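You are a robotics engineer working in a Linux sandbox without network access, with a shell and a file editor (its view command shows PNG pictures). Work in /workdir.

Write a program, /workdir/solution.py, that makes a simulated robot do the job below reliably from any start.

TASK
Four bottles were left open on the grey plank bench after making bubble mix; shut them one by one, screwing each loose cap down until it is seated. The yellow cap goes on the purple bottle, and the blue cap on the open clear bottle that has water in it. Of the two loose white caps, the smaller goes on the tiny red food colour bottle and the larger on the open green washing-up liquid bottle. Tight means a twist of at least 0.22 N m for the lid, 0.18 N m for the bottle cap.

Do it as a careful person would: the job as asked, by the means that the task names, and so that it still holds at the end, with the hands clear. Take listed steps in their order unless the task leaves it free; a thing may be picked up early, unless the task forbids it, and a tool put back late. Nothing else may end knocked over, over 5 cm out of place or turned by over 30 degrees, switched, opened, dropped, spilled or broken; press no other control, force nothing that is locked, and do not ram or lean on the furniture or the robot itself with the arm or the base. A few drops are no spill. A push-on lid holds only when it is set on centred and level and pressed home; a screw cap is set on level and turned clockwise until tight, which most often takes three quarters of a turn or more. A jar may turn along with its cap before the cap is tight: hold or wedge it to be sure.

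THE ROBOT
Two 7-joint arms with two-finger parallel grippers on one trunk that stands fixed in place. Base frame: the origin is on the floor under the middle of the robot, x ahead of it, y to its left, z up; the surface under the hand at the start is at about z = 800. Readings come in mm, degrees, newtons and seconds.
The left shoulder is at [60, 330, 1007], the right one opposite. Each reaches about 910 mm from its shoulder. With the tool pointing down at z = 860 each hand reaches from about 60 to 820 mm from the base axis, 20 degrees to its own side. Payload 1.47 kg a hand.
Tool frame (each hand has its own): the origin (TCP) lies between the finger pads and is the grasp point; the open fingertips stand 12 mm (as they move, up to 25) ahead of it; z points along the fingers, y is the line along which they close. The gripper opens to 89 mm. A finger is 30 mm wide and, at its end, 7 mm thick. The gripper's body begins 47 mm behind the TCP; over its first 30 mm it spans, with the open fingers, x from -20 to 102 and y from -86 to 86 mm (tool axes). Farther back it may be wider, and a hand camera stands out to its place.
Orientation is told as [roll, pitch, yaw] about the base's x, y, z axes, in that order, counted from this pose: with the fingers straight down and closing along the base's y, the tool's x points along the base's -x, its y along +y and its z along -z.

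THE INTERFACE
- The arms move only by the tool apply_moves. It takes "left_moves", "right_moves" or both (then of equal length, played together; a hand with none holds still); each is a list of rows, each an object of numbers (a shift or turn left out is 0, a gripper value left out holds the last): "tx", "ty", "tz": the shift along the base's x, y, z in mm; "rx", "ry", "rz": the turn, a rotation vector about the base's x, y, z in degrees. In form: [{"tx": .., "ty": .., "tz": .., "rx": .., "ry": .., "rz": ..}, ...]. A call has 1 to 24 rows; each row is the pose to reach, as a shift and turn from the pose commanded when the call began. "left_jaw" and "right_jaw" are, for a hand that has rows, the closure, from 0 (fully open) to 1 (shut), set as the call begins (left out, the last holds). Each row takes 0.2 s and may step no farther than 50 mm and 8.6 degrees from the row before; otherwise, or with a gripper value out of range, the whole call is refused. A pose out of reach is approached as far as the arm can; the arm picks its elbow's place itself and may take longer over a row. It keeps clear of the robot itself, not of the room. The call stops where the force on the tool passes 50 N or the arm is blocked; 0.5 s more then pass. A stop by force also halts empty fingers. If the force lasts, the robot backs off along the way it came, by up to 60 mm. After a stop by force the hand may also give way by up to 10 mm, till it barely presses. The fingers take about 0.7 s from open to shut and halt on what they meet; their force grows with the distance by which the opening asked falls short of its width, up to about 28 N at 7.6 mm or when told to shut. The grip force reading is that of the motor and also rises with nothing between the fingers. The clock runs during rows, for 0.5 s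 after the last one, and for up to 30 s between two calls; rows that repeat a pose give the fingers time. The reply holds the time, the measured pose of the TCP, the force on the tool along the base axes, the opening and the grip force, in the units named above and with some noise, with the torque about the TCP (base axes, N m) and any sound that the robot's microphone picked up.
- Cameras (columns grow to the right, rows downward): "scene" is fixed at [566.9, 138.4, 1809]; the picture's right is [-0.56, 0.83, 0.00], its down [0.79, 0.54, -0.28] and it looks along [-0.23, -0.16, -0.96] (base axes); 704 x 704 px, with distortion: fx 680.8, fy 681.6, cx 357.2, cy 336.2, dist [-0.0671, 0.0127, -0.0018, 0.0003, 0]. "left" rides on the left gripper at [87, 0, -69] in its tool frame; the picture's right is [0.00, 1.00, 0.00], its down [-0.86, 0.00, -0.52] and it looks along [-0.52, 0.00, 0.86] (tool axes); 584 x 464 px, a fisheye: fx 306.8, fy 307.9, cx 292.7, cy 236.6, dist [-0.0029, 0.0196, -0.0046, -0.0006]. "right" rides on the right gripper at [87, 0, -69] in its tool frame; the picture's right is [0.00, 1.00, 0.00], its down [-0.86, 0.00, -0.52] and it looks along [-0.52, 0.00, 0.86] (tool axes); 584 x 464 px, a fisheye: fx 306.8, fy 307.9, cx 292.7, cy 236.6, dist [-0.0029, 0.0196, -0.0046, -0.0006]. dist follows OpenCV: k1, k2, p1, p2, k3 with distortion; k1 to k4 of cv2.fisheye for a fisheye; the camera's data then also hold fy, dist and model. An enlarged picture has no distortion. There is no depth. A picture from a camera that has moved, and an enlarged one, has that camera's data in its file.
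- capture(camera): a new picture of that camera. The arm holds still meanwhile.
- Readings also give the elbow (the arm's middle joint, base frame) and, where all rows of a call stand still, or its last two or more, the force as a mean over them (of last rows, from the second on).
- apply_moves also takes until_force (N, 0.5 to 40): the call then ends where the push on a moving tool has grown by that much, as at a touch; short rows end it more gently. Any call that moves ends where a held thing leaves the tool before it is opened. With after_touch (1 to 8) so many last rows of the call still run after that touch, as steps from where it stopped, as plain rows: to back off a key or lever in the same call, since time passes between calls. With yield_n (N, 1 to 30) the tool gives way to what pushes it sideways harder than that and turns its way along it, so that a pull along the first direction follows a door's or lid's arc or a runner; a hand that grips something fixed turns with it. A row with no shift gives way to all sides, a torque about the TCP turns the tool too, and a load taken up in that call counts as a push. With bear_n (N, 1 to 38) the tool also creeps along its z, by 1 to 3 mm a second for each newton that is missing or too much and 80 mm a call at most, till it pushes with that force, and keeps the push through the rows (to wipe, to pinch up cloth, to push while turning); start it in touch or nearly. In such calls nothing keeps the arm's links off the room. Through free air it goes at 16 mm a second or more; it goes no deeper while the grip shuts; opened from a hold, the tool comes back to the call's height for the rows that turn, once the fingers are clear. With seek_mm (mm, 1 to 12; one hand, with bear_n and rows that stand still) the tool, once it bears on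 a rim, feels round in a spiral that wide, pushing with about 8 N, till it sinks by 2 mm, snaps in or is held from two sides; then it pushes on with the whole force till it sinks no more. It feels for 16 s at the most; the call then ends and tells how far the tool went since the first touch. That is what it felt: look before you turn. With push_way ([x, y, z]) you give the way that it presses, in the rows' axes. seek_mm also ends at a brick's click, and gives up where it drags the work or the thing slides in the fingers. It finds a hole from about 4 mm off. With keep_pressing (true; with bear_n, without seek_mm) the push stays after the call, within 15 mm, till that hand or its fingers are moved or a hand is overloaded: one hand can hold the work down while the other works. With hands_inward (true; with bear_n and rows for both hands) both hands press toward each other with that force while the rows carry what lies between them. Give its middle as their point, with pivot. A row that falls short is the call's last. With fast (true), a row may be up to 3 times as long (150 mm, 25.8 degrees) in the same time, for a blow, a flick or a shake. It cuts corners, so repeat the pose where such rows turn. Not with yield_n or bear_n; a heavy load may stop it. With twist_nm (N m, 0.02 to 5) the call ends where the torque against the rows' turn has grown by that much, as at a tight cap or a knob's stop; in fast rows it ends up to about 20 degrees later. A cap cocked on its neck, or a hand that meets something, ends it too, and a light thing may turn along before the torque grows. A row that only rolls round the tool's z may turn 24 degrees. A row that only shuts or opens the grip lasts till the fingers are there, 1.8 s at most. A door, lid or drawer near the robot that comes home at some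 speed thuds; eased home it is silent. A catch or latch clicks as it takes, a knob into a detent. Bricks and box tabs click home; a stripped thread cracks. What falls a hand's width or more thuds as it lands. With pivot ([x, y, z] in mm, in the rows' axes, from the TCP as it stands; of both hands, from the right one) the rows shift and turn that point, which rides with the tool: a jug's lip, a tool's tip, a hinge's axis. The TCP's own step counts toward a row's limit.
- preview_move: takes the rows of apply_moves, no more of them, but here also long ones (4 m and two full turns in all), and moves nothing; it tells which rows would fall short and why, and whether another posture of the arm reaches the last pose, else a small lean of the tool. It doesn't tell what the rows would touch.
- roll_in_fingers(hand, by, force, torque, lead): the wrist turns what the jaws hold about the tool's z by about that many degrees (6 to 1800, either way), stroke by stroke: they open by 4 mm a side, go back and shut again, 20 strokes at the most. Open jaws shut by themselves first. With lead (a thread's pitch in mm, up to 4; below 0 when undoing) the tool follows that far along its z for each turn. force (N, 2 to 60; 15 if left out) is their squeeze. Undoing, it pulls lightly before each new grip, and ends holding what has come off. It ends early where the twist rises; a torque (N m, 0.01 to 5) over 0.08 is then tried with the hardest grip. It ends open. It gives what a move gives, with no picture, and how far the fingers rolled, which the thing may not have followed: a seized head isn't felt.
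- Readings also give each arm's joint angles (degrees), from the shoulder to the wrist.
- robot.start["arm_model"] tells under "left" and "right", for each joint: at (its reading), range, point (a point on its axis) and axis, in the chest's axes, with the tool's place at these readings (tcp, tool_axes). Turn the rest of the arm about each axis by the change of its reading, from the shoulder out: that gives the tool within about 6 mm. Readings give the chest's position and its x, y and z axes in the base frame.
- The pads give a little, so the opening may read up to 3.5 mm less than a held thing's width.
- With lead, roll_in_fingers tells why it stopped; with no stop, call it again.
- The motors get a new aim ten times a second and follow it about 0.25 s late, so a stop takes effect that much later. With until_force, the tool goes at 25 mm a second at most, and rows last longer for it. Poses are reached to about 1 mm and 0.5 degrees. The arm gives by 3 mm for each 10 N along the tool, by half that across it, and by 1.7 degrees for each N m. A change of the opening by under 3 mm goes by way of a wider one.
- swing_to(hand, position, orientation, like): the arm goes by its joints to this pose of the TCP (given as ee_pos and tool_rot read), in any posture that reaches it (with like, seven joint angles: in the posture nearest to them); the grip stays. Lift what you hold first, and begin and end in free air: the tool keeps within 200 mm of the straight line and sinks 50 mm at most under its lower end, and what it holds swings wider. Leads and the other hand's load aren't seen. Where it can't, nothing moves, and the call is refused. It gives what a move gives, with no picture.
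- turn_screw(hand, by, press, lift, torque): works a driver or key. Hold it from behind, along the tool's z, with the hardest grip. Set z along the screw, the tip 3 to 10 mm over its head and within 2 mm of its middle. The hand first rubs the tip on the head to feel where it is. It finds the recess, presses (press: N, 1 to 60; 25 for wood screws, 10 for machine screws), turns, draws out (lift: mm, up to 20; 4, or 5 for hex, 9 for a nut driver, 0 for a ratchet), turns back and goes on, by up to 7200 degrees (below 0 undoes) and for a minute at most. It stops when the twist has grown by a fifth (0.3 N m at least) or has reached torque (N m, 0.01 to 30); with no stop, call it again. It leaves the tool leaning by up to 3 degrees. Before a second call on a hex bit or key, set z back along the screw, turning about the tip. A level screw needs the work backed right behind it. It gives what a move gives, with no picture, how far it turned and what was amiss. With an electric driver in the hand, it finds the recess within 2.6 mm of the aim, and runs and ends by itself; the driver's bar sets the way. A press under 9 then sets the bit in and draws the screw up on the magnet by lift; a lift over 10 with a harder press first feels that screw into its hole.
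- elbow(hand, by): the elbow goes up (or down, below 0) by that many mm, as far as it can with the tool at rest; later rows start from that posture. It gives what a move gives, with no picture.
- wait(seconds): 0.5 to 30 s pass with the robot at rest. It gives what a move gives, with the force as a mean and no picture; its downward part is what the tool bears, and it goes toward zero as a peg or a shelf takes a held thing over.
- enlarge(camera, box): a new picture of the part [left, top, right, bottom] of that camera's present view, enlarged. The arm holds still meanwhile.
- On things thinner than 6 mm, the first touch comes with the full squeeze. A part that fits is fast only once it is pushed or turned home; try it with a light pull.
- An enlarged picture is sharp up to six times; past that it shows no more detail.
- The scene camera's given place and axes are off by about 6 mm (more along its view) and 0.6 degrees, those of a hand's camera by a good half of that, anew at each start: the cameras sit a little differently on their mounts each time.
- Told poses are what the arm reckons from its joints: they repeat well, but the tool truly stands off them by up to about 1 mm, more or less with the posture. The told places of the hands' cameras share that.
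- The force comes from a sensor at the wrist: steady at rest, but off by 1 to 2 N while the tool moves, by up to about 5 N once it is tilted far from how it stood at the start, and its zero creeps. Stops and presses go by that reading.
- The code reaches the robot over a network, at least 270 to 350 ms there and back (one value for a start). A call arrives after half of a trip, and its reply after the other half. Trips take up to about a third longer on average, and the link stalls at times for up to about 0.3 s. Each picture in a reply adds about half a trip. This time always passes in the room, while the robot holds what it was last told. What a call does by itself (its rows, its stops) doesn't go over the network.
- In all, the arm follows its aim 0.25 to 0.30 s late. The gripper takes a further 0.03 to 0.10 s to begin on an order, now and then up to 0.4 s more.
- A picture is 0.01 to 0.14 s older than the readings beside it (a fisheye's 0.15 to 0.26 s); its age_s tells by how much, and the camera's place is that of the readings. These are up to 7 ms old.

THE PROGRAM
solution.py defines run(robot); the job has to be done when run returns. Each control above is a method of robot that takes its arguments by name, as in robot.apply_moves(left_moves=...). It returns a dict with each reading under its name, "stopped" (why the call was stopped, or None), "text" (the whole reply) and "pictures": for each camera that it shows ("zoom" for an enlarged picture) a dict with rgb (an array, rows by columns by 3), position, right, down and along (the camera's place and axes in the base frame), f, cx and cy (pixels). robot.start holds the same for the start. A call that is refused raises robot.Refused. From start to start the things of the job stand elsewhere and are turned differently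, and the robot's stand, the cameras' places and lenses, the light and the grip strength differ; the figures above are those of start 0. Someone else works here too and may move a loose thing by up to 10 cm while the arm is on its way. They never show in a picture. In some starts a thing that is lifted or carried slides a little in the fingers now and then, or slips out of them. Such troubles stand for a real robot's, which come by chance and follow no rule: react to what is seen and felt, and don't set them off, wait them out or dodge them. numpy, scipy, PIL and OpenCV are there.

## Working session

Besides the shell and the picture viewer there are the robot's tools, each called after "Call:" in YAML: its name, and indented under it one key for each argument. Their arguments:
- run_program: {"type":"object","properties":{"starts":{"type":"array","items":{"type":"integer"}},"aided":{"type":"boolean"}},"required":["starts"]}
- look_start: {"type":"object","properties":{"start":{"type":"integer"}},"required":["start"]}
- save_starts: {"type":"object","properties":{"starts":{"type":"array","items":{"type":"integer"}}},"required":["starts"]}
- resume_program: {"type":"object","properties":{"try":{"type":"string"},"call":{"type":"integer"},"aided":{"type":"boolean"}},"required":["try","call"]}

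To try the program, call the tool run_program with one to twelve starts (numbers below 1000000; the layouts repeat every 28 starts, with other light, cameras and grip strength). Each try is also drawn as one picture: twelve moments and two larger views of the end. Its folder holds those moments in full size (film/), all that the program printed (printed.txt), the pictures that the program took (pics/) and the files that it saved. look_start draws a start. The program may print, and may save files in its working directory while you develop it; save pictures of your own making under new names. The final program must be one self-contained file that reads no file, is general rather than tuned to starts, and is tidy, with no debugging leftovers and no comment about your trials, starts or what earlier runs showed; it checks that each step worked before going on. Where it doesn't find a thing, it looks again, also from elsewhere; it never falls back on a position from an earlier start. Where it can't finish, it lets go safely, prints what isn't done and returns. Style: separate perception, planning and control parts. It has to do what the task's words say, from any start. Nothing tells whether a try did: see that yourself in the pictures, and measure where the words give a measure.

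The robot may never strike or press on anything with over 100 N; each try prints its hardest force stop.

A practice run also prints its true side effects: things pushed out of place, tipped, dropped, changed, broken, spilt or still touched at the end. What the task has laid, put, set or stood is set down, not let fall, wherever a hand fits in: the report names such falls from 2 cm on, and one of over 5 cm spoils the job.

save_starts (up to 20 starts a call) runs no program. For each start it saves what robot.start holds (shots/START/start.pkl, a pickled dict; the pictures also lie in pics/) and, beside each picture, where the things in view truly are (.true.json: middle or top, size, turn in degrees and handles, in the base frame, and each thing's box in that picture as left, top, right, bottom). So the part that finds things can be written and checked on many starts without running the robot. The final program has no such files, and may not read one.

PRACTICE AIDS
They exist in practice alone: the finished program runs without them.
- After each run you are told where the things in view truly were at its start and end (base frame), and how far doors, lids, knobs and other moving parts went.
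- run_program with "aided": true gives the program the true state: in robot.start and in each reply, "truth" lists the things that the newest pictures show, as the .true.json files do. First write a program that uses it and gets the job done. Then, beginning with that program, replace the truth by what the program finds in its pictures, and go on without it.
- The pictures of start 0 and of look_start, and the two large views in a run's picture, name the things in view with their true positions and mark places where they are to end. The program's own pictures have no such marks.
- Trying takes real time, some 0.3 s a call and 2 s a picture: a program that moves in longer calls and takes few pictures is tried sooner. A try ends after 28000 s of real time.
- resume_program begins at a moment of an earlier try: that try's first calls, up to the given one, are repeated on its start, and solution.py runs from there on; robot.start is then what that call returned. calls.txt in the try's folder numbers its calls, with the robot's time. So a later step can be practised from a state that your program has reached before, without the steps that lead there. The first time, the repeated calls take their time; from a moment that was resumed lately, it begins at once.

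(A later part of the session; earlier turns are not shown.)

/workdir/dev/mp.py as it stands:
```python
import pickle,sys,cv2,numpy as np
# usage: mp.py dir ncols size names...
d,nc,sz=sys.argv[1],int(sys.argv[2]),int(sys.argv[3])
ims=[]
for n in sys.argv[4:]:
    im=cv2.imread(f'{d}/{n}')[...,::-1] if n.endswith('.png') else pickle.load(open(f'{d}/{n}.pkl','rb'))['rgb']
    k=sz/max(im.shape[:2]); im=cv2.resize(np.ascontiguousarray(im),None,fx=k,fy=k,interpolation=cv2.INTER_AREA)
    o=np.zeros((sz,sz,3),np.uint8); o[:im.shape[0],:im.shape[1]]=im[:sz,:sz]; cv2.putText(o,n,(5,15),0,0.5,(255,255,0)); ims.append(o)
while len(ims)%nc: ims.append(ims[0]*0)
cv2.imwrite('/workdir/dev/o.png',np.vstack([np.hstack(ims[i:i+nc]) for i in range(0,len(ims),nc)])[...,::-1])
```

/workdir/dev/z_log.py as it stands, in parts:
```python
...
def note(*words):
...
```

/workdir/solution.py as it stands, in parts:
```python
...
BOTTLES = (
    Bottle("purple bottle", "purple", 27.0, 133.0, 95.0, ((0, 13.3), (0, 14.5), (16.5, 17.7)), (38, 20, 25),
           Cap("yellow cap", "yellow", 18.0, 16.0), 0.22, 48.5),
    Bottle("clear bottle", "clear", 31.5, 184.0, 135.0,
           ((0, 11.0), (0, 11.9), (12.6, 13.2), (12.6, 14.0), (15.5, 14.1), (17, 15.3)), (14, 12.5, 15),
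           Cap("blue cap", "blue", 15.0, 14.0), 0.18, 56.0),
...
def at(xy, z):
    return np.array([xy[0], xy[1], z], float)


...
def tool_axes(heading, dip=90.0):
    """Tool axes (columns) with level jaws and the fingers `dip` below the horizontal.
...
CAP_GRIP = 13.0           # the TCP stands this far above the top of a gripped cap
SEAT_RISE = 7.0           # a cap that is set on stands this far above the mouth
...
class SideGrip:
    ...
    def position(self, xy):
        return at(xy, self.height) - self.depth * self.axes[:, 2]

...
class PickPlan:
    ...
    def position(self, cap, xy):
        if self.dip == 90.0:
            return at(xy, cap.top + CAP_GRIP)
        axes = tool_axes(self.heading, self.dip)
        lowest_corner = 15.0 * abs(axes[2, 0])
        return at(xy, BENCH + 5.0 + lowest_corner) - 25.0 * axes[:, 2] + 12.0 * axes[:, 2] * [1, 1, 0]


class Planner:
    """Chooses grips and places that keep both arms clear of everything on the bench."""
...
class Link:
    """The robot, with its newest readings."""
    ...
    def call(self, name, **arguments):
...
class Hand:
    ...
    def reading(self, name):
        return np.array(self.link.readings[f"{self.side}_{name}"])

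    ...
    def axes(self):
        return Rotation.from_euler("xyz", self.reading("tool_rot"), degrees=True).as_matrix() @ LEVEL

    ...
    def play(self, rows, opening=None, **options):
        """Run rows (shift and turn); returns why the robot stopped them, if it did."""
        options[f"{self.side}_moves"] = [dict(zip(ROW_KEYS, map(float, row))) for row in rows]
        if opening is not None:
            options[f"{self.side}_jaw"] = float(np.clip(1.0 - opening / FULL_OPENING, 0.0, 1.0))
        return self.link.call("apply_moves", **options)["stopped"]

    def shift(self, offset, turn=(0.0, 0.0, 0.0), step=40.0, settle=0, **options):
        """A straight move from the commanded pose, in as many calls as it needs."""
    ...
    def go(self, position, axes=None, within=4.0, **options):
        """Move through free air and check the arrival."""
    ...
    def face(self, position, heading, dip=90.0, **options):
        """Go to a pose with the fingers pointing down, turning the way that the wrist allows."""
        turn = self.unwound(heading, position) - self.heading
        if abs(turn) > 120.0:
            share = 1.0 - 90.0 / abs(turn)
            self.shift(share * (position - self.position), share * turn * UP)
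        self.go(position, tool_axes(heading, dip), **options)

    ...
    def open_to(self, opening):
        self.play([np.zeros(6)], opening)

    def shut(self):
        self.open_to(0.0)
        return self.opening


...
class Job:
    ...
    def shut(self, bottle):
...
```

Call:
run_program:
  starts: [2]
  aided: true

```text
start 2: the program ran to its end; ended at 602 s after 420 calls; force stops 0; side effects: none; picture: runs/015_start2/film.png
truly, at the start (base frame, mm): food colour bottle middle [574.0, 210.0, 836.0], turned -22.0 degrees; washing-up liquid bottle middle [652.0, 35.0, 881.0], turned 17.0 degrees; empty plastic bottle middle [498.0, -18.0, 892.0], turned 136.0 degrees; bubble mix bottle middle [492.0, -239.0, 866.0], turned 69.0 degrees; lid middle [390.0, 200.0, 808.0], turned -90.0 degrees; bottle cap middle [390.0, -230.0, 807.0], turned -90.0 degrees; lid middle [390.0, 60.0, 808.0], turned -90.0 degrees; lid middle [390.0, -90.0, 808.0], turned -90.0 degrees
truly, at the end (base frame, mm): food colour bottle middle [574.0, 210.0, 836.0], turned -22.0 degrees; washing-up liquid bottle middle [652.0, 35.0, 881.0], turned 17.0 degrees; empty plastic bottle middle [498.0, -18.0, 892.0], turned 136.0 degrees; bubble mix bottle middle [467.0, -216.0, 866.0], turned 37.0 degrees; lid middle [467.0, -216.0, 928.0], turned 48.0 degrees; bottle cap middle [390.0, -230.0, 807.0], turned -90.0 degrees; lid middle [390.0, 200.0, 808.0], turned -90.0 degrees; lid middle [390.0, 60.0, 808.0], turned -90.0 degrees; bottle base middle [605.0, 500.0, 812.0], turned -80.0 degrees; shallow bowl middle [760.0, -220.0, 822.0], turned -90.0 degrees; bottomless bottle middle [725.0, 400.0, 880.0], turned -60.0 degrees; teaspoon middle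 [720.0, -360.0, 807.0], turned -10.0 degrees
rque grew by the amount asked; the commanded pose is now the measured one 19.2 [-1.3 -1.  0.3] <yel [ 489. -226.  930.] y50.0 t9> <pur [ 481. -220.  869.] y38.0 t9>
[389 543s] turn 793 -0.04 stopped in row 2 (right hand): the torque grew by the amount asked; the commanded pose is now the measured one 19.2 [-1.5 -0.4 0.1] <yel [ 489. -226.  930.] y49.0 t9> <pur [ 481. -220.  869.] y38.0 t9>
[390 544s] turn 794 -0.01 stopped in row 2 (right hand): the torque grew by the amount asked; the commanded pose is now the measured one 19.3 [-1.5 -0.6 0. ] <yel [ 490. -226.  930.] y50.0 t9> <pur [ 482. -219.  869.] y39.0 t9>
[391 545s] turn 796 -0.12 stopped in row 2 (right hand): the torque grew by the amount asked; the commanded pose is now the measured one 19.3 [-2.2 -0.9 0.2] <yel [ 490. -226.  930.] y49.0 t10> <pur [ 482. -219.  869.] y38.0 t10>
[392 546s] turn 798 -0.16 stopped in row 2 (right hand): the torque grew by the amount asked; the commanded pose is now the measured one 19.8 [-2.7 -0.7 1. ] <yel [ 491. -226.  930.] y49.0 t10> <pur [ 483. -219.  869.] y38.0 t10>
[393 548s] turn 803 0.01 stopped in row 3 (right hand): the torque grew by the amount asked; the commanded pose is now the measured one 20.3 [-5.1 -0.3 2.3] <yel [ 498. -226.  930.] y51.0 t12> <pur [ 488. -218.  869.] y40.0 t12>
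[394 549s] turn 827 -0.01 stopped in row 5 (right hand): the held thing left the tool; the commanded pose is now the measured one 20.5 [-1.8 -0.3 0.8] <yel [ 498. -229.  929.] y51.0 t13> <pur [ 487. -221.  869.] y40.0 t13>
[395 552s] turn 885 0.0 None 19.5 [-0.3 0.5 -0.3] <yel [ 498. -229.  929.] y52.0 t13> <pur [ 487. -220.  869.] y41.0 t13>
[401 565s] regrip 13.0 [10.5 2.6 3.7] -0.04
[402 567s] turn 908 0.01 stopped in row 5 (right hand): the held thing left the tool; the commanded pose is now the measured one 27.1 [0.4 0.2 1.2] <yel [ 486. -231.  930.] y48.0 t10> <pur [ 478. -223.  869.] y37.0 t10>
[403 573s] turn 1064 0.07 None 27.7 [-2.4 -1.9 4.8] <yel [ 486. -230.  930.] y48.0 t10> <pur [ 478. -223.  869.] y37.0 t10>
[407 576s] seated (([-10.2,  5.6, -0.1]), 0.6719324588775635) <yel [ 484. -231.  930.] y48.0 t10>
[415 592s] refresh purple bottle [ 492.2 -239.7] (([ 467.6, -216.1]), 0.7788735628128052)
[415 592s] plan clear bottle left -66.0 [498.1 -19.1] [125.4 -54.6]
[419 601s] cap seen None <blu [ 390. -230.  807.] y-90.0 t0>
SETBACK clear bottle the blue cap is not where it was
[419 601s] state <cle [498. -18. 892.] y136.0 t0> <blu [ 390. -230.  807.] y-90.0 t0>
```

```bash
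cd /workdir && sed 's/stopped in row [0-9]* (right hand): the torque grew by the amount asked; the commanded pose is now the measured one/TW/' runs/015_start2/printed.txt | sed -n '10,62p' | cut -c1-200; tail -5 runs/015_start2/calls.txt | cut -c1-200
```

```text
[27 56s] {'scene': ([ 0.6, 3.1, -4.2, -0.1, -0.5, 0.4]), 'left': ([-4.1, 4. , -0.4, 0.1, -0.3, -0.1]), 'right': ([ 1.2, 0.7, -4. , -0.2, 0. , 0.1])}
[28 56s] plan purple bottle left -36.0 [ 492.3 -239.8] [101.8 -78.2]
[32 63s] cap seen (([390.3, -90.9]), 0.9261572957038879) <yel [390. -90. 808.] y-90.0 t0>
[37 70s] cap seen (([389.6, -91. ]), 0.9107067584991455) <yel [390. -90. 808.] y-90.0 t0>
[37 70s] cap at [([390.1, -90.9]), ([389.7, -91.1])]
[43 78s] held 0.88 [0.2 0.6 0. ] 35.3 <yel [391. -91. 808.] y-90.0 t0>
[47 88s] refresh blue cap [ 390.6 -230.5] None
[49 88s] overhead (([ 492.4, -239.9]), 0.7650271058082581) [ 492.3 -239.8] <pur [ 492. -239.  866.] y69.0 t0>
[51 92s] refresh blue cap [ 390.6 -230.5] None
[53 97s] holding 51.8 9.2 [-1.7 -0.2 1.5] <pur [ 492. -239.  866.] y69.0 t0>
[57 101s] neck (([ 491.8, -239.6]), 0.7040860056877136) [ 492.3 -239.8] <pur [ 492. -239.  866.] y69.0 t0>
[62 111s] neck (([ 492.5, -239.8]), 0.7215039134025574) [ 492.3 -239.8] <pur [ 492. -239.  866.] y69.0 t0>
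[62 111s] neck [([ 492. , -239.6]), ([ 492.4, -239.8])]
[64 111s] held 0.75 [-0.7 0.7 -0. ] 35.3 <yel [ 492. -240.  994.] y26.0 t0>
[68 120s] contact stopped in row 3 (right hand): the force on the tool changed by as much as was asked; the commanded pose now lies on the row's line, as far along as the tool got [ 0. -0.6 9. ] [ 0. 
[69 126s] turn 180 0.04 None 18.0 [-1.7 1.4 4. ] <yel [ 492. -240.  930.] y-154.0 t0> <pur [ 492. -239.  867.] y69.0 t0>
[75 140s] regrip 35.3 [-0.1 0.2 -0.5] 0.0
[76 145s] turn 283 -0.15 TW 16.9 [-0.6 0.7 -0.8] <yel [ 492. -239.  929.] y102.0 t0> <pur [ 492. -239.  867.] y69.0 t0>
[77 146s] turn 286 -0.18 TW 16.8 [-0.3 0.5 -0.5] <yel [ 492. -239.  929.] y100.0 t0> <pur [ 492. -239.  867.] y69.0 t0>
[78 147s] turn 288 -0.21 TW 16.8 [-0.5 0.9 -0.7] <yel [ 492. -239.  929.] y98.0 t0> <pur [ 492. -239.  867.] y70.0 t0>
[79 148s] turn 290 -0.22 TW 16.7 [-0.6 0.3 -0.4] <yel [ 492. -239.  929.] y96.0 t0> <pur [ 492. -239.  867.] y70.0 t0>
[80 150s] turn 293 -0.27 TW 16.7 [-0.4 0.2 -0.7] <yel [ 492. -239.  929.] y93.0 t0> <pur [ 492. -239.  867.] y70.0 t0>
[81 151s] turn 294 -0.25 TW 16.7 [-0.4 0.6 -0.5] <yel [ 492. -239.  929.] y91.0 t0> <pur [ 492. -239.  867.] y70.0 t0>
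[82 152s] turn 297 -0.28 TW 16.7 [ 0.  0.8 -0.9] <yel [ 492. -239.  929.] y89.0 t0> <pur [ 492. -239.  867.] y70.0 t0>
[83 153s] turn 299 -0.19 TW 16.9 [-0.7 1.1 -0.9] <yel [ 492. -239.  929.] y87.0 t0> <pur [ 491. -239.  867.] y70.0 t0>
[84 154s] turn 302 -0.23 TW 16.8 [-0.6 0.8 -0.6] <yel [ 491. -239.  929.] y83.0 t0> <pur [ 491. -239.  867.] y70.0 t0>
[85 156s] turn 305 -0.17 TW 16.8 [-0.4 0.2 -1. ] <yel [ 491. -239.  929.] y81.0 t0> <pur [ 491. -238.  867.] y70.0 t0>
[86 157s] turn 306 -0.05 TW 16.6 [-0.7 -0.1 -0.6] <yel [ 491. -238.  929.] y80.0 t0> <pur [ 491. -238.  867.] y68.0 t0>
[87 158s] turn 308 -0.07 TW 16.6 [-0.8 -0.1 -0.2] <yel [ 491. -238.  929.] y78.0 t0> <pur [ 491. -238.  867.] y67.0 t0>
[88 159s] turn 309 -0.09 TW 16.6 [-0.9 0.3 -0.4] <yel [ 490. -238.  929.] y77.0 t0> <pur [ 490. -238.  867.] y66.0 t0>
[89 160s] turn 310 -0.09 TW 16.6 [-0.3 0.1 -0.4] <yel [ 490. -238.  929.] y76.0 t0> <pur [ 490. -238.  867.] y65.0 t0>
[90 162s] turn 311 -0.15 TW 16.7 [-0.3 0.5 -0.8] <yel [ 490. -238.  929.] y75.0 t0> <pur [ 490. -238.  867.] y63.0 t0>
[91 163s] turn 312 -0.13 TW 16.6 [ 0.4 0.2 -0.8] <yel [ 490. -238.  929.] y73.0 t0> <pur [ 490. -238.  867.] y62.0 t0>
[92 164s] turn 314 -0.18 TW 16.8 [-0.9 0.9 -0.2] <yel [ 490. -238.  929.] y72.0 t0> <pur [ 489. -238.  867.] y61.0 t0>
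[93 165s] turn 315 -0.21 TW 16.8 [-0.6 0.3 -0.4] <yel [ 490. -238.  929.] y70.0 t0> <pur [ 490. -238.  867.] y59.0 t0>
[94 166s] turn 317 -0.22 TW 16.8 [-0.2 0.6 -0.5] <yel [ 490. -238.  929.] y69.0 t0> <pur [ 490. -238.  867.] y57.0 t0>
[95 168s] turn 319 -0.22 TW 16.8 [-0.9 0.9 -0.5] <yel [ 489. -238.  929.] y67.0 t0> <pur [ 489. -237.  867.] y56.0 t0>
[96 169s] turn 320 -0.23 TW 16.8 [-0.6 0.3 -0.7] <yel [ 489. -238.  929.] y65.0 t0> <pur [ 489. -237.  867.] y54.0 t0>
[97 170s] turn 322 -0.28 TW 16.8 [-0.9 1.1 -0.3] <yel [ 489. -237.  929.] y63.0 t0> <pur [ 489. -237.  867.] y52.0 t0>
[98 172s] turn 324 -0.33 TW 16.8 [-0.7 0.7 -0.3] <yel [ 489. -237.  929.] y61.0 t1> <pur [ 488. -236.  867.] y48.0 t1>
[99 173s] turn 327 -0.35 TW 16.9 [-1.  0.8 -0.6] <yel [ 489. -236.  929.] y59.0 t1> <pur [ 488. -236.  867.] y43.0 t1>
[100 174s] turn 331 -0.24 TW 16.8 [-0.4 0.8 -0.5] <yel [ 489. -236.  929.] y55.0 t1> <pur [ 488. -236.  867.] y39.0 t1>
[101 175s] turn 334 -0.19 TW 16.8 [-0.5 0.2 -0.6] <yel [ 488. -236.  929.] y51.0 t1> <pur [ 488. -236.  867.] y39.0 t1>
[102 177s] turn 336 -0.09 TW 16.7 [-0.3 -0.1 -0.5] <yel [ 488. -236.  929.] y50.0 t0> <pur [ 488. -236.  867.] y38.0 t0>
[103 178s] turn 337 -0.08 TW 16.6 [-0.6 0.5 -0.4] <yel [ 488. -235.  929.] y49.0 t0> <pur [ 488. -235.  867.] y37.0 t0>
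[104 179s] turn 338 -0.09 TW 16.7 [-0.6 0.3 -0.4] <yel [ 488. -235.  929.] y48.0 t0> <pur [ 487. -235.  867.] y36.0 t0>
[105 180s] turn 339 -0.04 TW 16.6 [-0.3 0.5 -0.5] <yel [ 488. -235.  929.] y47.0 t0> <pur [ 487. -235.  867.] y36.0 t0>
[106 181s] turn 340 -0.06 TW 16.7 [-0.5 0.6 -0.5] <yel [ 487. -235.  929.] y46.0 t0> <pur [ 487. -235.  867.] y34.0 t0>
[107 183s] turn 341 -0.1 TW 16.9 [-0.6 0.6 -0.5] <yel [ 487. -235.  929.] y45.0 t1> <pur [ 487. -235.  867.] y33.0 t1>
[108 184s] turn 342 -0.12 TW 16.9 [-0.2 0. -0.5] <yel [ 487. -235.  929.] y44.0 t1> <pur [ 487. -235.  867.] y33.0 t1>
[109 185s] turn 343 -0.18 TW 16.9 [-0.3 0.8 -0.6] <yel [ 487. -235.  929.] y42.0 t1> <pur [ 487. -234.  867.] y31.0 t1>
[110 186s] turn 344 -0.11 TW 17.0 [-0.1 0.1 -0.5] <yel [ 487. -235.  929.] y42.0 t1> <pur [ 486. -234.  867.] y30.0 t1>
[111 187s] turn 345 -0.18 TW 16.9 [-0.4 0.5 -0.9] <yel [ 487. -235.  929.] y41.0 t1> <pur [ 486. -234.  867.] y29.0 t1>
416 596.9 s apply_moves
417 600.6 s apply_moves
418 601.0 s capture
419 601.5 s enlarge
420 602.1 s capture
```

```bash
cd /workdir && head -80 runs/015_start2/calls.txt | awk '{printf "%s:%s(%.1f) ", $1, substr($4,1,5), $2-p; p=$2}'; echo; ls -la --time-style=full-iso runs/015_start2/pics/*.png | awk '{print $7, $9}' | cut -c1-8,35- | tr '\n' ' '
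```

```text
1:swing(3.4) 2:swing(3.5) 3:captu(0.5) 4:enlar(1.1) 5:enlar(1.7) 6:enlar(1.2) 7:enlar(1.2) 8:enlar(0.9) 9:enlar(1.0) 10:enlar(1.0) 11:enlar(1.1) 12:apply(2.2) 13:apply(3.6) 14:captu(0.4) 15:apply(4.4) 16:captu(0.4) 17:apply(4.3) 18:captu(0.5) 19:apply(4.0) 20:apply(4.0) 21:captu(0.3) 22:apply(4.4) 23:captu(0.4) 24:apply(4.4) 25:captu(0.4) 26:apply(2.2) 27:apply(3.3) 28:captu(0.4) 29:apply(4.9) 30:apply(1.6) 31:captu(0.5) 32:enlar(0.6) 33:apply(2.7) 34:apply(1.7) 35:apply(1.5) 36:captu(0.3) 37:enlar(0.7) 38:apply(2.0) 39:apply(1.6) 40:apply(1.7) 41:apply(2.0) 42:captu(0.5) 43:enlar(0.6) 44:apply(2.3) 45:apply(2.8) 46:swing(3.7) 47:captu(0.3) 48:captu(0.7) 49:enlar(0.5) 50:apply(2.7) 51:captu(0.4) 52:apply(2.6) 53:apply(2.0) 54:apply(2.8) 55:apply(1.5) 56:captu(0.4) 57:enlar(0.7) 58:apply(3.6) 59:apply(3.7) 60:apply(1.4) 61:captu(0.4) 62:enlar(0.6) 63:captu(0.6) 64:enlar(0.6) 65:apply(1.9) 66:apply(1.6) 67:apply(1.4) 68:apply(1.6) 69:apply(6.4) 70:apply(1.7) 71:apply(3.3) 72:apply(3.8) 73:apply(1.5) 74:apply(1.5) 75:apply(1.8) 76:apply(4.7) 77:apply(1.2) 78:apply(1.2) 79:apply(1.2) 80:apply(1.3) 
00:00:00/pics/000_left.png 00:00:00/pics/000_right.png 00:00:00/pics/000_scene.png 00:00:00/pics/004_scene.png 00:00:00/pics/005_zoom.png 00:00:00/pics/006_zoom.png 00:00:00/pics/007_zoom.png 00:00:00/pics/008_zoom.png 00:00:00/pics/010_zoom.png 00:00:00/pics/011_zoom.png 00:00:00/pics/012_zoom.png 00:00:00/pics/013_zoom.png 00:00:00/pics/017_left.png 00:00:00/pics/020_left.png 00:00:00/pics/022_left.png 00:00:00/pics/027_right.png 00:00:00/pics/029_right.png 00:00:00/pics/032_right.png 00:00:00/pics/036_scene.png 00:00:00/pics/040_right.png 00:00:00/pics/041_zoom.png 00:00:00/pics/046_right.png 00:00:00/pics/047_zoom.png 00:00:00/pics/053_right.png 00:00:00/pics/054_zoom.png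 00:00:00/pics/060_scene.png 00:00:00/pics/061_left.png 00:00:00/pics/062_zoom.png 00:00:00/pics/064_scene.png 00:00:00/pics/070_right.png 00:00:00/pics/071_zoom.png 00:00:00/pics/076_right.png 00:00:00/pics/077_zoom.png 00:00:00/pics/079_right.png 00:00:00/pics/080_zoom.png 00:00:00/pics/451_right.png 00:00:00/pics/452_zoom.png 00:00:00/pics/460_scene.png 00:00:00/pics/461_zoom.png 00:00:00/pics/464_right.png 00:00:00/pics/465_zoom.png 00:00:00/pics/466_scene.png 
```

```bash
cd /workdir && cd runs/015_start2/pics && python ../../../dev/mp.py . 4 480 054_zoom.png 071_zoom.png 077_zoom.png 080_zoom.png 452_zoom.png 464_right.png 465_zoom.png 466_scene.png
```

```text
(no output)
```

View /workdir/dev/o.png

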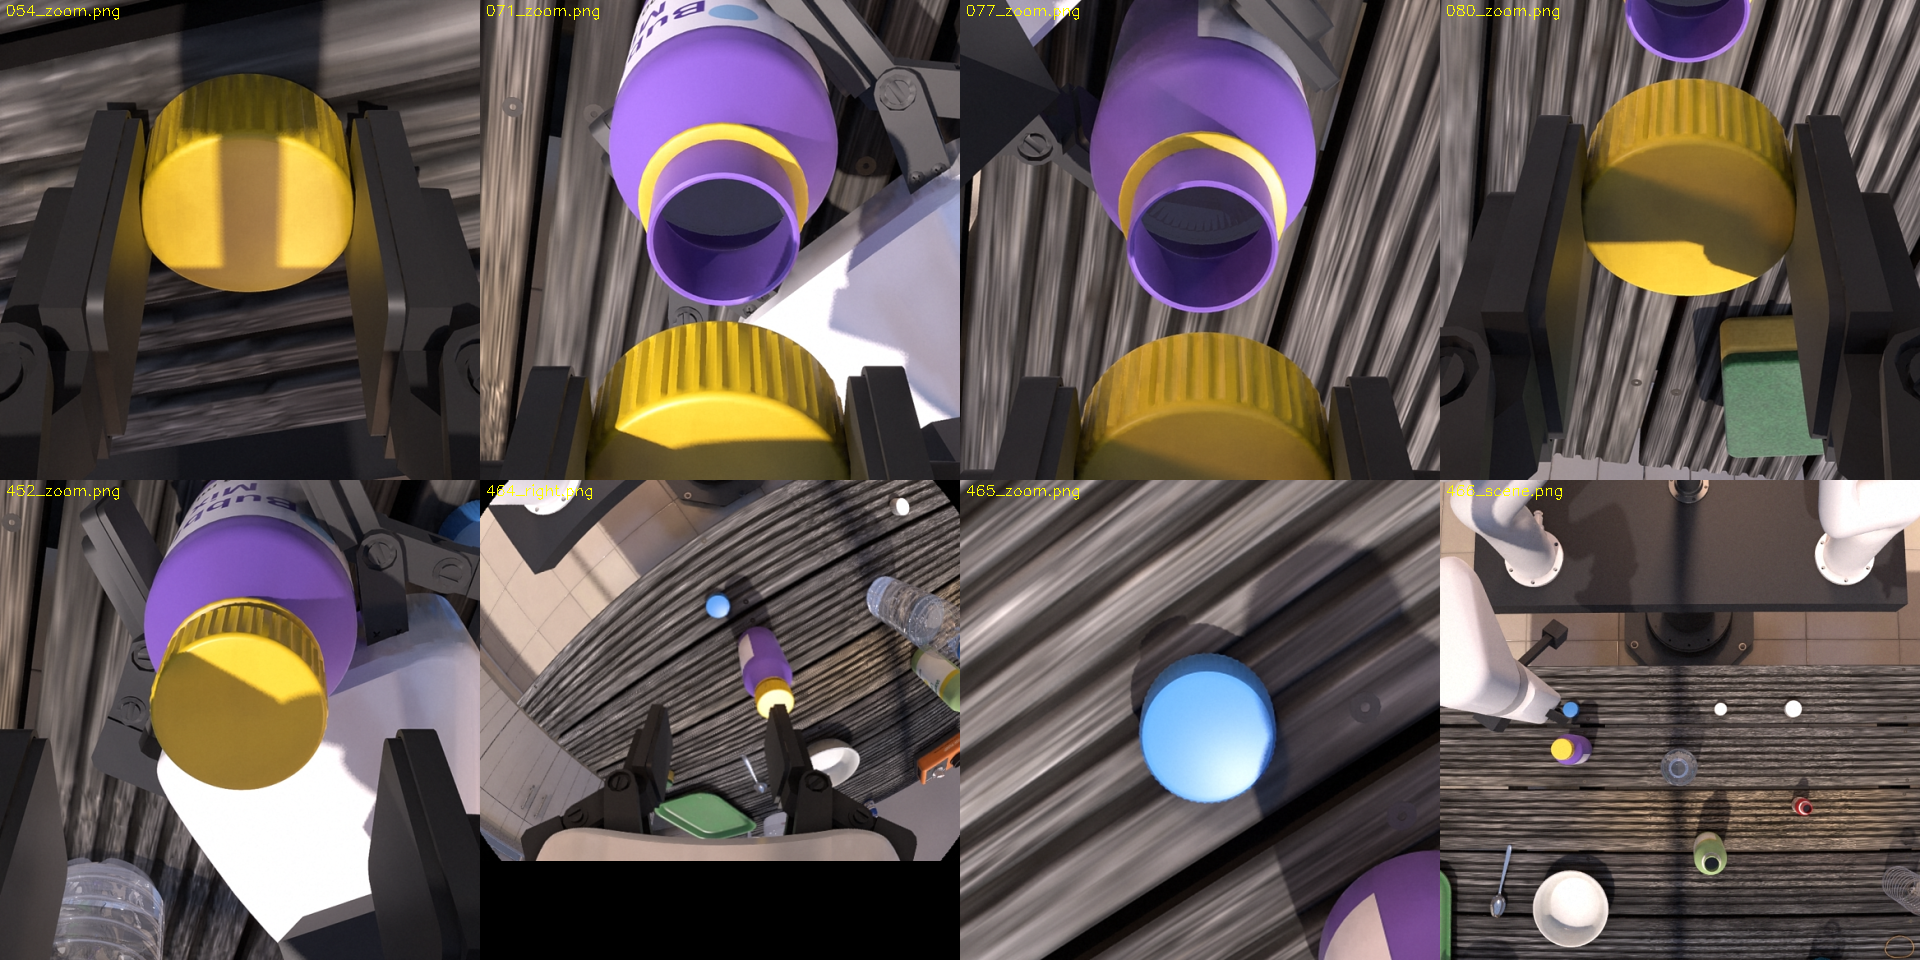

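```bash
cd /workdir && cat > dev/x1.py <<'E'
def run(robot):
    import time; t0=time.time()
    link=Link(robot); link.call('wait',seconds=0.5)
    class A: 
        def bearing(self,p): return 12.0
    h=Hand(link,'right',A()); b=BOTTLES[0]; xy=np.array([492.2,-239.7]); seat=b.top+SEAT_RISE+CAP_GRIP; ax=tool_axes(101.8)
    for off in [(0,0),(1,0),(-1,0),(0,1),(0,-1),(2,0),(-2,0),(0,2),(0,-2)]:
        h.go(at(xy+off,seat+13),ax,within=0.25); p0=h.position
        h.shift([0,0,-9],step=3,until_force=3)
        note(off,p0-at(xy,seat),h.position-at(xy,seat),h.reading('wrist_force'),time.time()-t0)
    h.go(at(xy+[2.5,1],seat+13),ax,within=0.25); h.shift([0,0,-9],step=3,until_force=3)
    r=link.call('apply_moves',right_moves=[{}]*3,bear_n=6,seek_mm=4); note(r['stopped'],r['text'][:300],h.position-at(xy,seat),h.reading('wrist_force'),b,b.cap,time.time()-t0)
    r=link.call('apply_moves',right_moves=[{'rz':-15*i} for i in range(1,13)],bear_n=4,twist_nm=0.1); note(r['stopped'],h.position-at(xy,seat),h.reading('wrist_force'),time.time()-t0)
    h.open_to(46); h.play([[0,0,0,0,0,22.5*i] for i in range(1,9)]); note(h.position-at(xy,seat),h.heading); h.shut()
    h.play([[0,0,-3*8*i/360,0,0,-8*i] for i in range(1,23)],twist_nm=0.08); note(h.heading,h.reading('ft_torque')*100,time.time()-t0)
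    for i in range(14):
        h.play([[0,0,0,0,0,-3]]*2); note(round(h.heading,1),h.reading('ft_torque')*100,b,b.cap)
    note(time.time()-t0)
E
cat src/[a-d]_*.py dev/x1.py dev/z_log.py > solution.py
```

```text
(no output)
```

Call:
resume_program:
  try: "015_start2"
  call: 64
  aided: true

```text
start 2: the program ran to its end; ended at 227 s after 60 calls; force stops 0; side effects: mix bottle is still touched; picture: runs/016_start2/film.png
truly, at the start (base frame, mm): food colour bottle middle [574.0, 210.0, 836.0], turned -22.0 degrees; washing-up liquid bottle middle [652.0, 35.0, 881.0], turned 17.0 degrees; empty plastic bottle middle [498.0, -18.0, 892.0], turned 136.0 degrees; bubble mix bottle middle [492.0, -239.0, 866.0], turned 69.0 degrees; lid middle [390.0, 200.0, 808.0], turned -90.0 degrees; bottle cap middle [390.0, -230.0, 807.0], turned -90.0 degrees; lid middle [390.0, 60.0, 808.0], turned -90.0 degrees; lid middle [390.0, -90.0, 808.0], turned -90.0 degrees
truly, at the end (base frame, mm): food colour bottle middle [574.0, 210.0, 836.0], turned -22.0 degrees; washing-up liquid bottle middle [652.0, 35.0, 881.0], turned 17.0 degrees; empty plastic bottle middle [498.0, -18.0, 892.0], turned 136.0 degrees; bubble mix bottle middle [491.0, -238.0, 867.0], turned 70.0 degrees; bottle cap middle [390.0, -230.0, 807.0], turned -90.0 degrees; lid middle [672.0, -290.0, 808.0], turned -3.0 degrees; shallow bowl middle [760.0, -220.0, 822.0], turned -90.0 degrees; teaspoon middle [720.0, -360.0, 807.0], turned -10.0 degrees; lid middle [390.0, 60.0, 808.0], turned -90.0 degrees; sponge middle [610.0, -550.0, 816.0]; lid middle [390.0, 200.0, 808.0], turned -90.0 degrees
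0.1 1.2 13.7] [-0.6 1.3 4.3] [ 0. -0.3 -0.8] 59.27234745025635
[21 146s] (0, -1) [ 0. -1.3 13.1] [-0.2 -0.7 8.9] [ 0.1 0. -0.1] 72.30542421340942
[25 152s] (2, 0) [ 1.3 0.1 13.1] [2.1 0.2 9. ] [-0.3 0. -0.3] 86.18257808685303
[29 158s] (-2, 0) [-2.7 -0.1 13.6] [-2.6 -0.2 8.8] [-0.2 0. -0.3] 100.01738739013672
[32 163s] (0, 2) [ 0.2 2. 12.9] [0. 1.4 8.9] [ 0.  0.2 -0.9] 110.04257535934448
[36 169s] (0, -2) [-0.4 -2. 13. ] [ 0. -2.  8.8] [-0.1 -0.1 -0.4] 123.67066860198975
[41 192s] None t: 192.5
left_ee_pos: [486.6, -234.9, 848.8]
left_tool_rot: [0.6, 75.0, 144.8]
left_wrist_force: [-1.6, -0.6, 1.5]
left_mean force: [-1.72, -0.48, 2.03]
left_ft_torque: [0.06, 0.13, 0.19]
left_width: 51.8
left_finger_force: 9.1
left_joint angles: [47.5, 38.4, 11.4, 105.3, -148.2, 44.5, 154.6]
left_e [3.3 0.9 9.1] [-1.2 -1.4 6.5] <pur [ 491. -238.  867.] y70.0 t0> <yel [ 496. -239.  941.] y25.0 t0> 187.32237792015076
[42 196s] None [3.3 2. 8.9] [ 0.5 -0.6 4.5] 198.6680772304535
[44 200s] [1.9 1.3 5.4] 101.69964925270659
[46 208s] -74.30000000000001 [ 0. 1. -1.] 222.2447793483734
[47 209s] -77.2 [-2. 3. -1.] <pur [ 491. -238.  867.] y70.0 t0> <yel [ 672. -290.  808.] y-3.0 t0>
[48 210s] -80.6 [-4. 1. -1.] <pur [ 491. -238.  867.] y70.0 t0> <yel [ 672. -290.  808.] y-3.0 t0>
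[49 212s] -83.3 [ 0. 6. -1.] <pur [ 491. -238.  867.] y70.0 t0> <yel [ 672. -290.  808.] y-3.0 t0>
[50 213s] -86.4 [-1. 3. -1.] <pur [ 491. -238.  867.] y70.0 t0> <yel [ 672. -290.  808.] y-3.0 t0>
[51 214s] -89.4 [ 0. -1. -1.] <pur [ 491. -238.  867.] y70.0 t0> <yel [ 672. -290.  808.] y-3.0 t0>
[52 216s] -92.5 [-4. 0. -2.] <pur [ 491. -238.  867.] y70.0 t0> <yel [ 672. -290.  808.] y-3.0 t0>
[53 217s] -95.5 [-3. 0. -1.] <pur [ 491. -238.  867.] y70.0 t0> <yel [ 672. -290.  808.] y-3.0 t0>
[54 218s] -98.3 [-2. -2. -1.] <pur [ 491. -238.  867.] y70.0 t0> <yel [ 672. -290.  808.] y-3.0 t0>
[55 220s] -101.3 [-6. -3. -1.] <pur [ 491. -238.  867.] y70.0 t0> <yel [ 672. -290.  808.] y-3.0 t0>
[56 221s] -104.4 [ 0. -1. -1.] <pur [ 491. -238.  867.] y70.0 t0> <yel [ 672. -290.  808.] y-3.0 t0>
[57 222s] -107.5 [-3. -1. -1.] <pur [ 491. -238.  867.] y70.0 t0> <yel [ 672. -290.  808.] y-3.0 t0>
[58 224s] -110.3 [-2. 1. -1.] <pur [ 491. -238.  867.] y70.0 t0> <yel [ 672. -290.  808.] y-3.0 t0>
[59 225s] -113.4 [-1. 0. -1.] <pur [ 491. -238.  867.] y70.0 t0> <yel [ 672. -290.  808.] y-3.0 t0>
[60 226s] -116.3 [0. 1. 0.] <pur [ 491. -238.  867.] y70.0 t0> <yel [ 672. -290.  808.] y-3.0 t0>
[60 226s] 258.54854917526245
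```

```bash
cd /workdir && head -5 runs/016_start2/printed.txt; sed -n 30,36p runs/016_start2/printed.txt | cut -c1-200; cat runs/016_start2/calls.txt | sed -n 64,110p | tr '\n' ' '; uptime
```

```text
[5 121s] (0, 0) [ 0.8 -0.4 12.8] [ 0.8 -0.5 8.9] [-0.1 -0.1 -0.3] 18.193673610687256
[9 127s] (1, 0) [ 1.7 -0.4 13.1] [ 1.8 -0.4 8.8] [-0.2 -0.1 -0.3] 31.47920513153076
[13 133s] (-1, 0) [-0.4 -0.8 12.8] [-0.1 -0.6 8.8] [-0.4 -0.1 0.2] 44.96550989151001
[17 139s] (0, 1) [-0.1 1.2 13.7] [-0.6 1.3 4.3] [ 0. -0.3 -0.8] 59.27234745025635
[21 146s] (0, -1) [ 0. -1.3 13.1] [-0.2 -0.7 8.9] [ 0.1 0. -0.1] 72.30542421340942
[54 218s] -98.3 [-2. -2. -1.] <pur [ 491. -238.  867.] y70.0 t0> <yel [ 672. -290.  808.] y-3.0 t0>
[55 220s] -101.3 [-6. -3. -1.] <pur [ 491. -238.  867.] y70.0 t0> <yel [ 672. -290.  808.] y-3.0 t0>
[56 221s] -104.4 [ 0. -1. -1.] <pur [ 491. -238.  867.] y70.0 t0> <yel [ 672. -290.  808.] y-3.0 t0>
[57 222s] -107.5 [-3. -1. -1.] <pur [ 491. -238.  867.] y70.0 t0> <yel [ 672. -290.  808.] y-3.0 t0>
[58 224s] -110.3 [-2. 1. -1.] <pur [ 491. -238.  867.] y70.0 t0> <yel [ 672. -290.  808.] y-3.0 t0>
[59 225s] -113.4 [-1. 0. -1.] <pur [ 491. -238.  867.] y70.0 t0> <yel [ 672. -290.  808.] y-3.0 t0>
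[60 226s] -116.3 [0. 1. 0.] <pur [ 491. -238.  867.] y70.0 t0> <yel [ 672. -290.  808.] y-3.0 t0>
64 113.1 s enlarge 65 114.6 s wait 66 116.3 s apply_moves 67 117.9 s apply_moves 68 119.5 s apply_moves 69 121.1 s apply_moves 70 122.6 s apply_moves 71 124.1 s apply_moves 72 125.6 s apply_moves 73 127.1 s apply_moves 74 128.7 s apply_moves 75 130.2 s apply_moves 76 131.7 s apply_moves 77 133.2 s apply_moves 78 134.9 s apply_moves 79 136.4 s apply_moves 80 137.9 s apply_moves 81 139.4 s apply_moves 82 140.9 s apply_moves 83 142.4 s apply_moves 84 144.0 s apply_moves 85 145.6 s apply_moves 86 147.1 s apply_moves 87 148.6 s apply_moves 88 150.1 s apply_moves 89 151.6 s apply_moves 90 153.2 s apply_moves 91 154.7 s apply_moves 92 156.2 s apply_moves 93 157.8 s apply_moves 94 159.5 s apply_moves 95 161.1 s apply_moves 96 162.7 s apply_moves 97 164.2 s apply_moves 98 165.7 s apply_moves 99 167.2 s apply_moves 100 168.7 s apply_moves 101 170.3 s apply_moves 102 171.8 s apply_moves 103 173.4 s apply_moves 104 175.0 s apply_moves 105 192.5 s apply_moves 106 195.8 s apply_moves 107 197.6 s apply_moves 108 200.0 s apply_moves 109 202.2 s apply_moves 110 207.7 s apply_moves  18:34:49 up  3:09,  0 users,  load average: 0.00, 0.01, 0.00
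```

```bash
cd /workdir && cat > dev/x2.py <<'E'
def run(robot):
    import time; t0=time.time()
    link=Link(robot); pl=Planner(robot.start); h=Hand(link,'right',pl.arms['right']); ax=tool_axes(60)
    xy=np.array([600.,-150]); h.face(at(xy,1120),60)
    for rep in range(2):
        out=[]; z=1120
        for dz in (20,8,5,5,5,5):
            z-=dz; h.shift([*(xy-h.position[:2]),-dz],Rotation.from_matrix(ax@h.axes.T).as_rotvec(degrees=True)*(dz==20),step=10,settle=1); out.append(h.position-at(xy,z))
        print('staged',*out, h.reading('tool_rot'))
        xy=xy+[-20,35]; h.face(at(xy,1120),60)
    p=h.position; c=np.zeros(3); out=[]
    for d in [(0,0,0),(0,0,0),(.5,0,0),(.5,0,0),(.5,0,0),(-.5,0,0),(-.5,0,0),(-.5,0,0),(0,.5,0),(0,.5,0),(0,.5,0),(0,-.5,0),(0,-.5,0),(0,-.5,0)]:
        h.play([[*d,0,0,0]]*2); c+=d; out.append(h.position-p-c)
    print('small',*out); print(t0,time.time()-t0,link.readings['t'])
E
cat src/[a-d]_*.py dev/x2.py dev/z_log.py > solution.py
```

```text
(no output)
```

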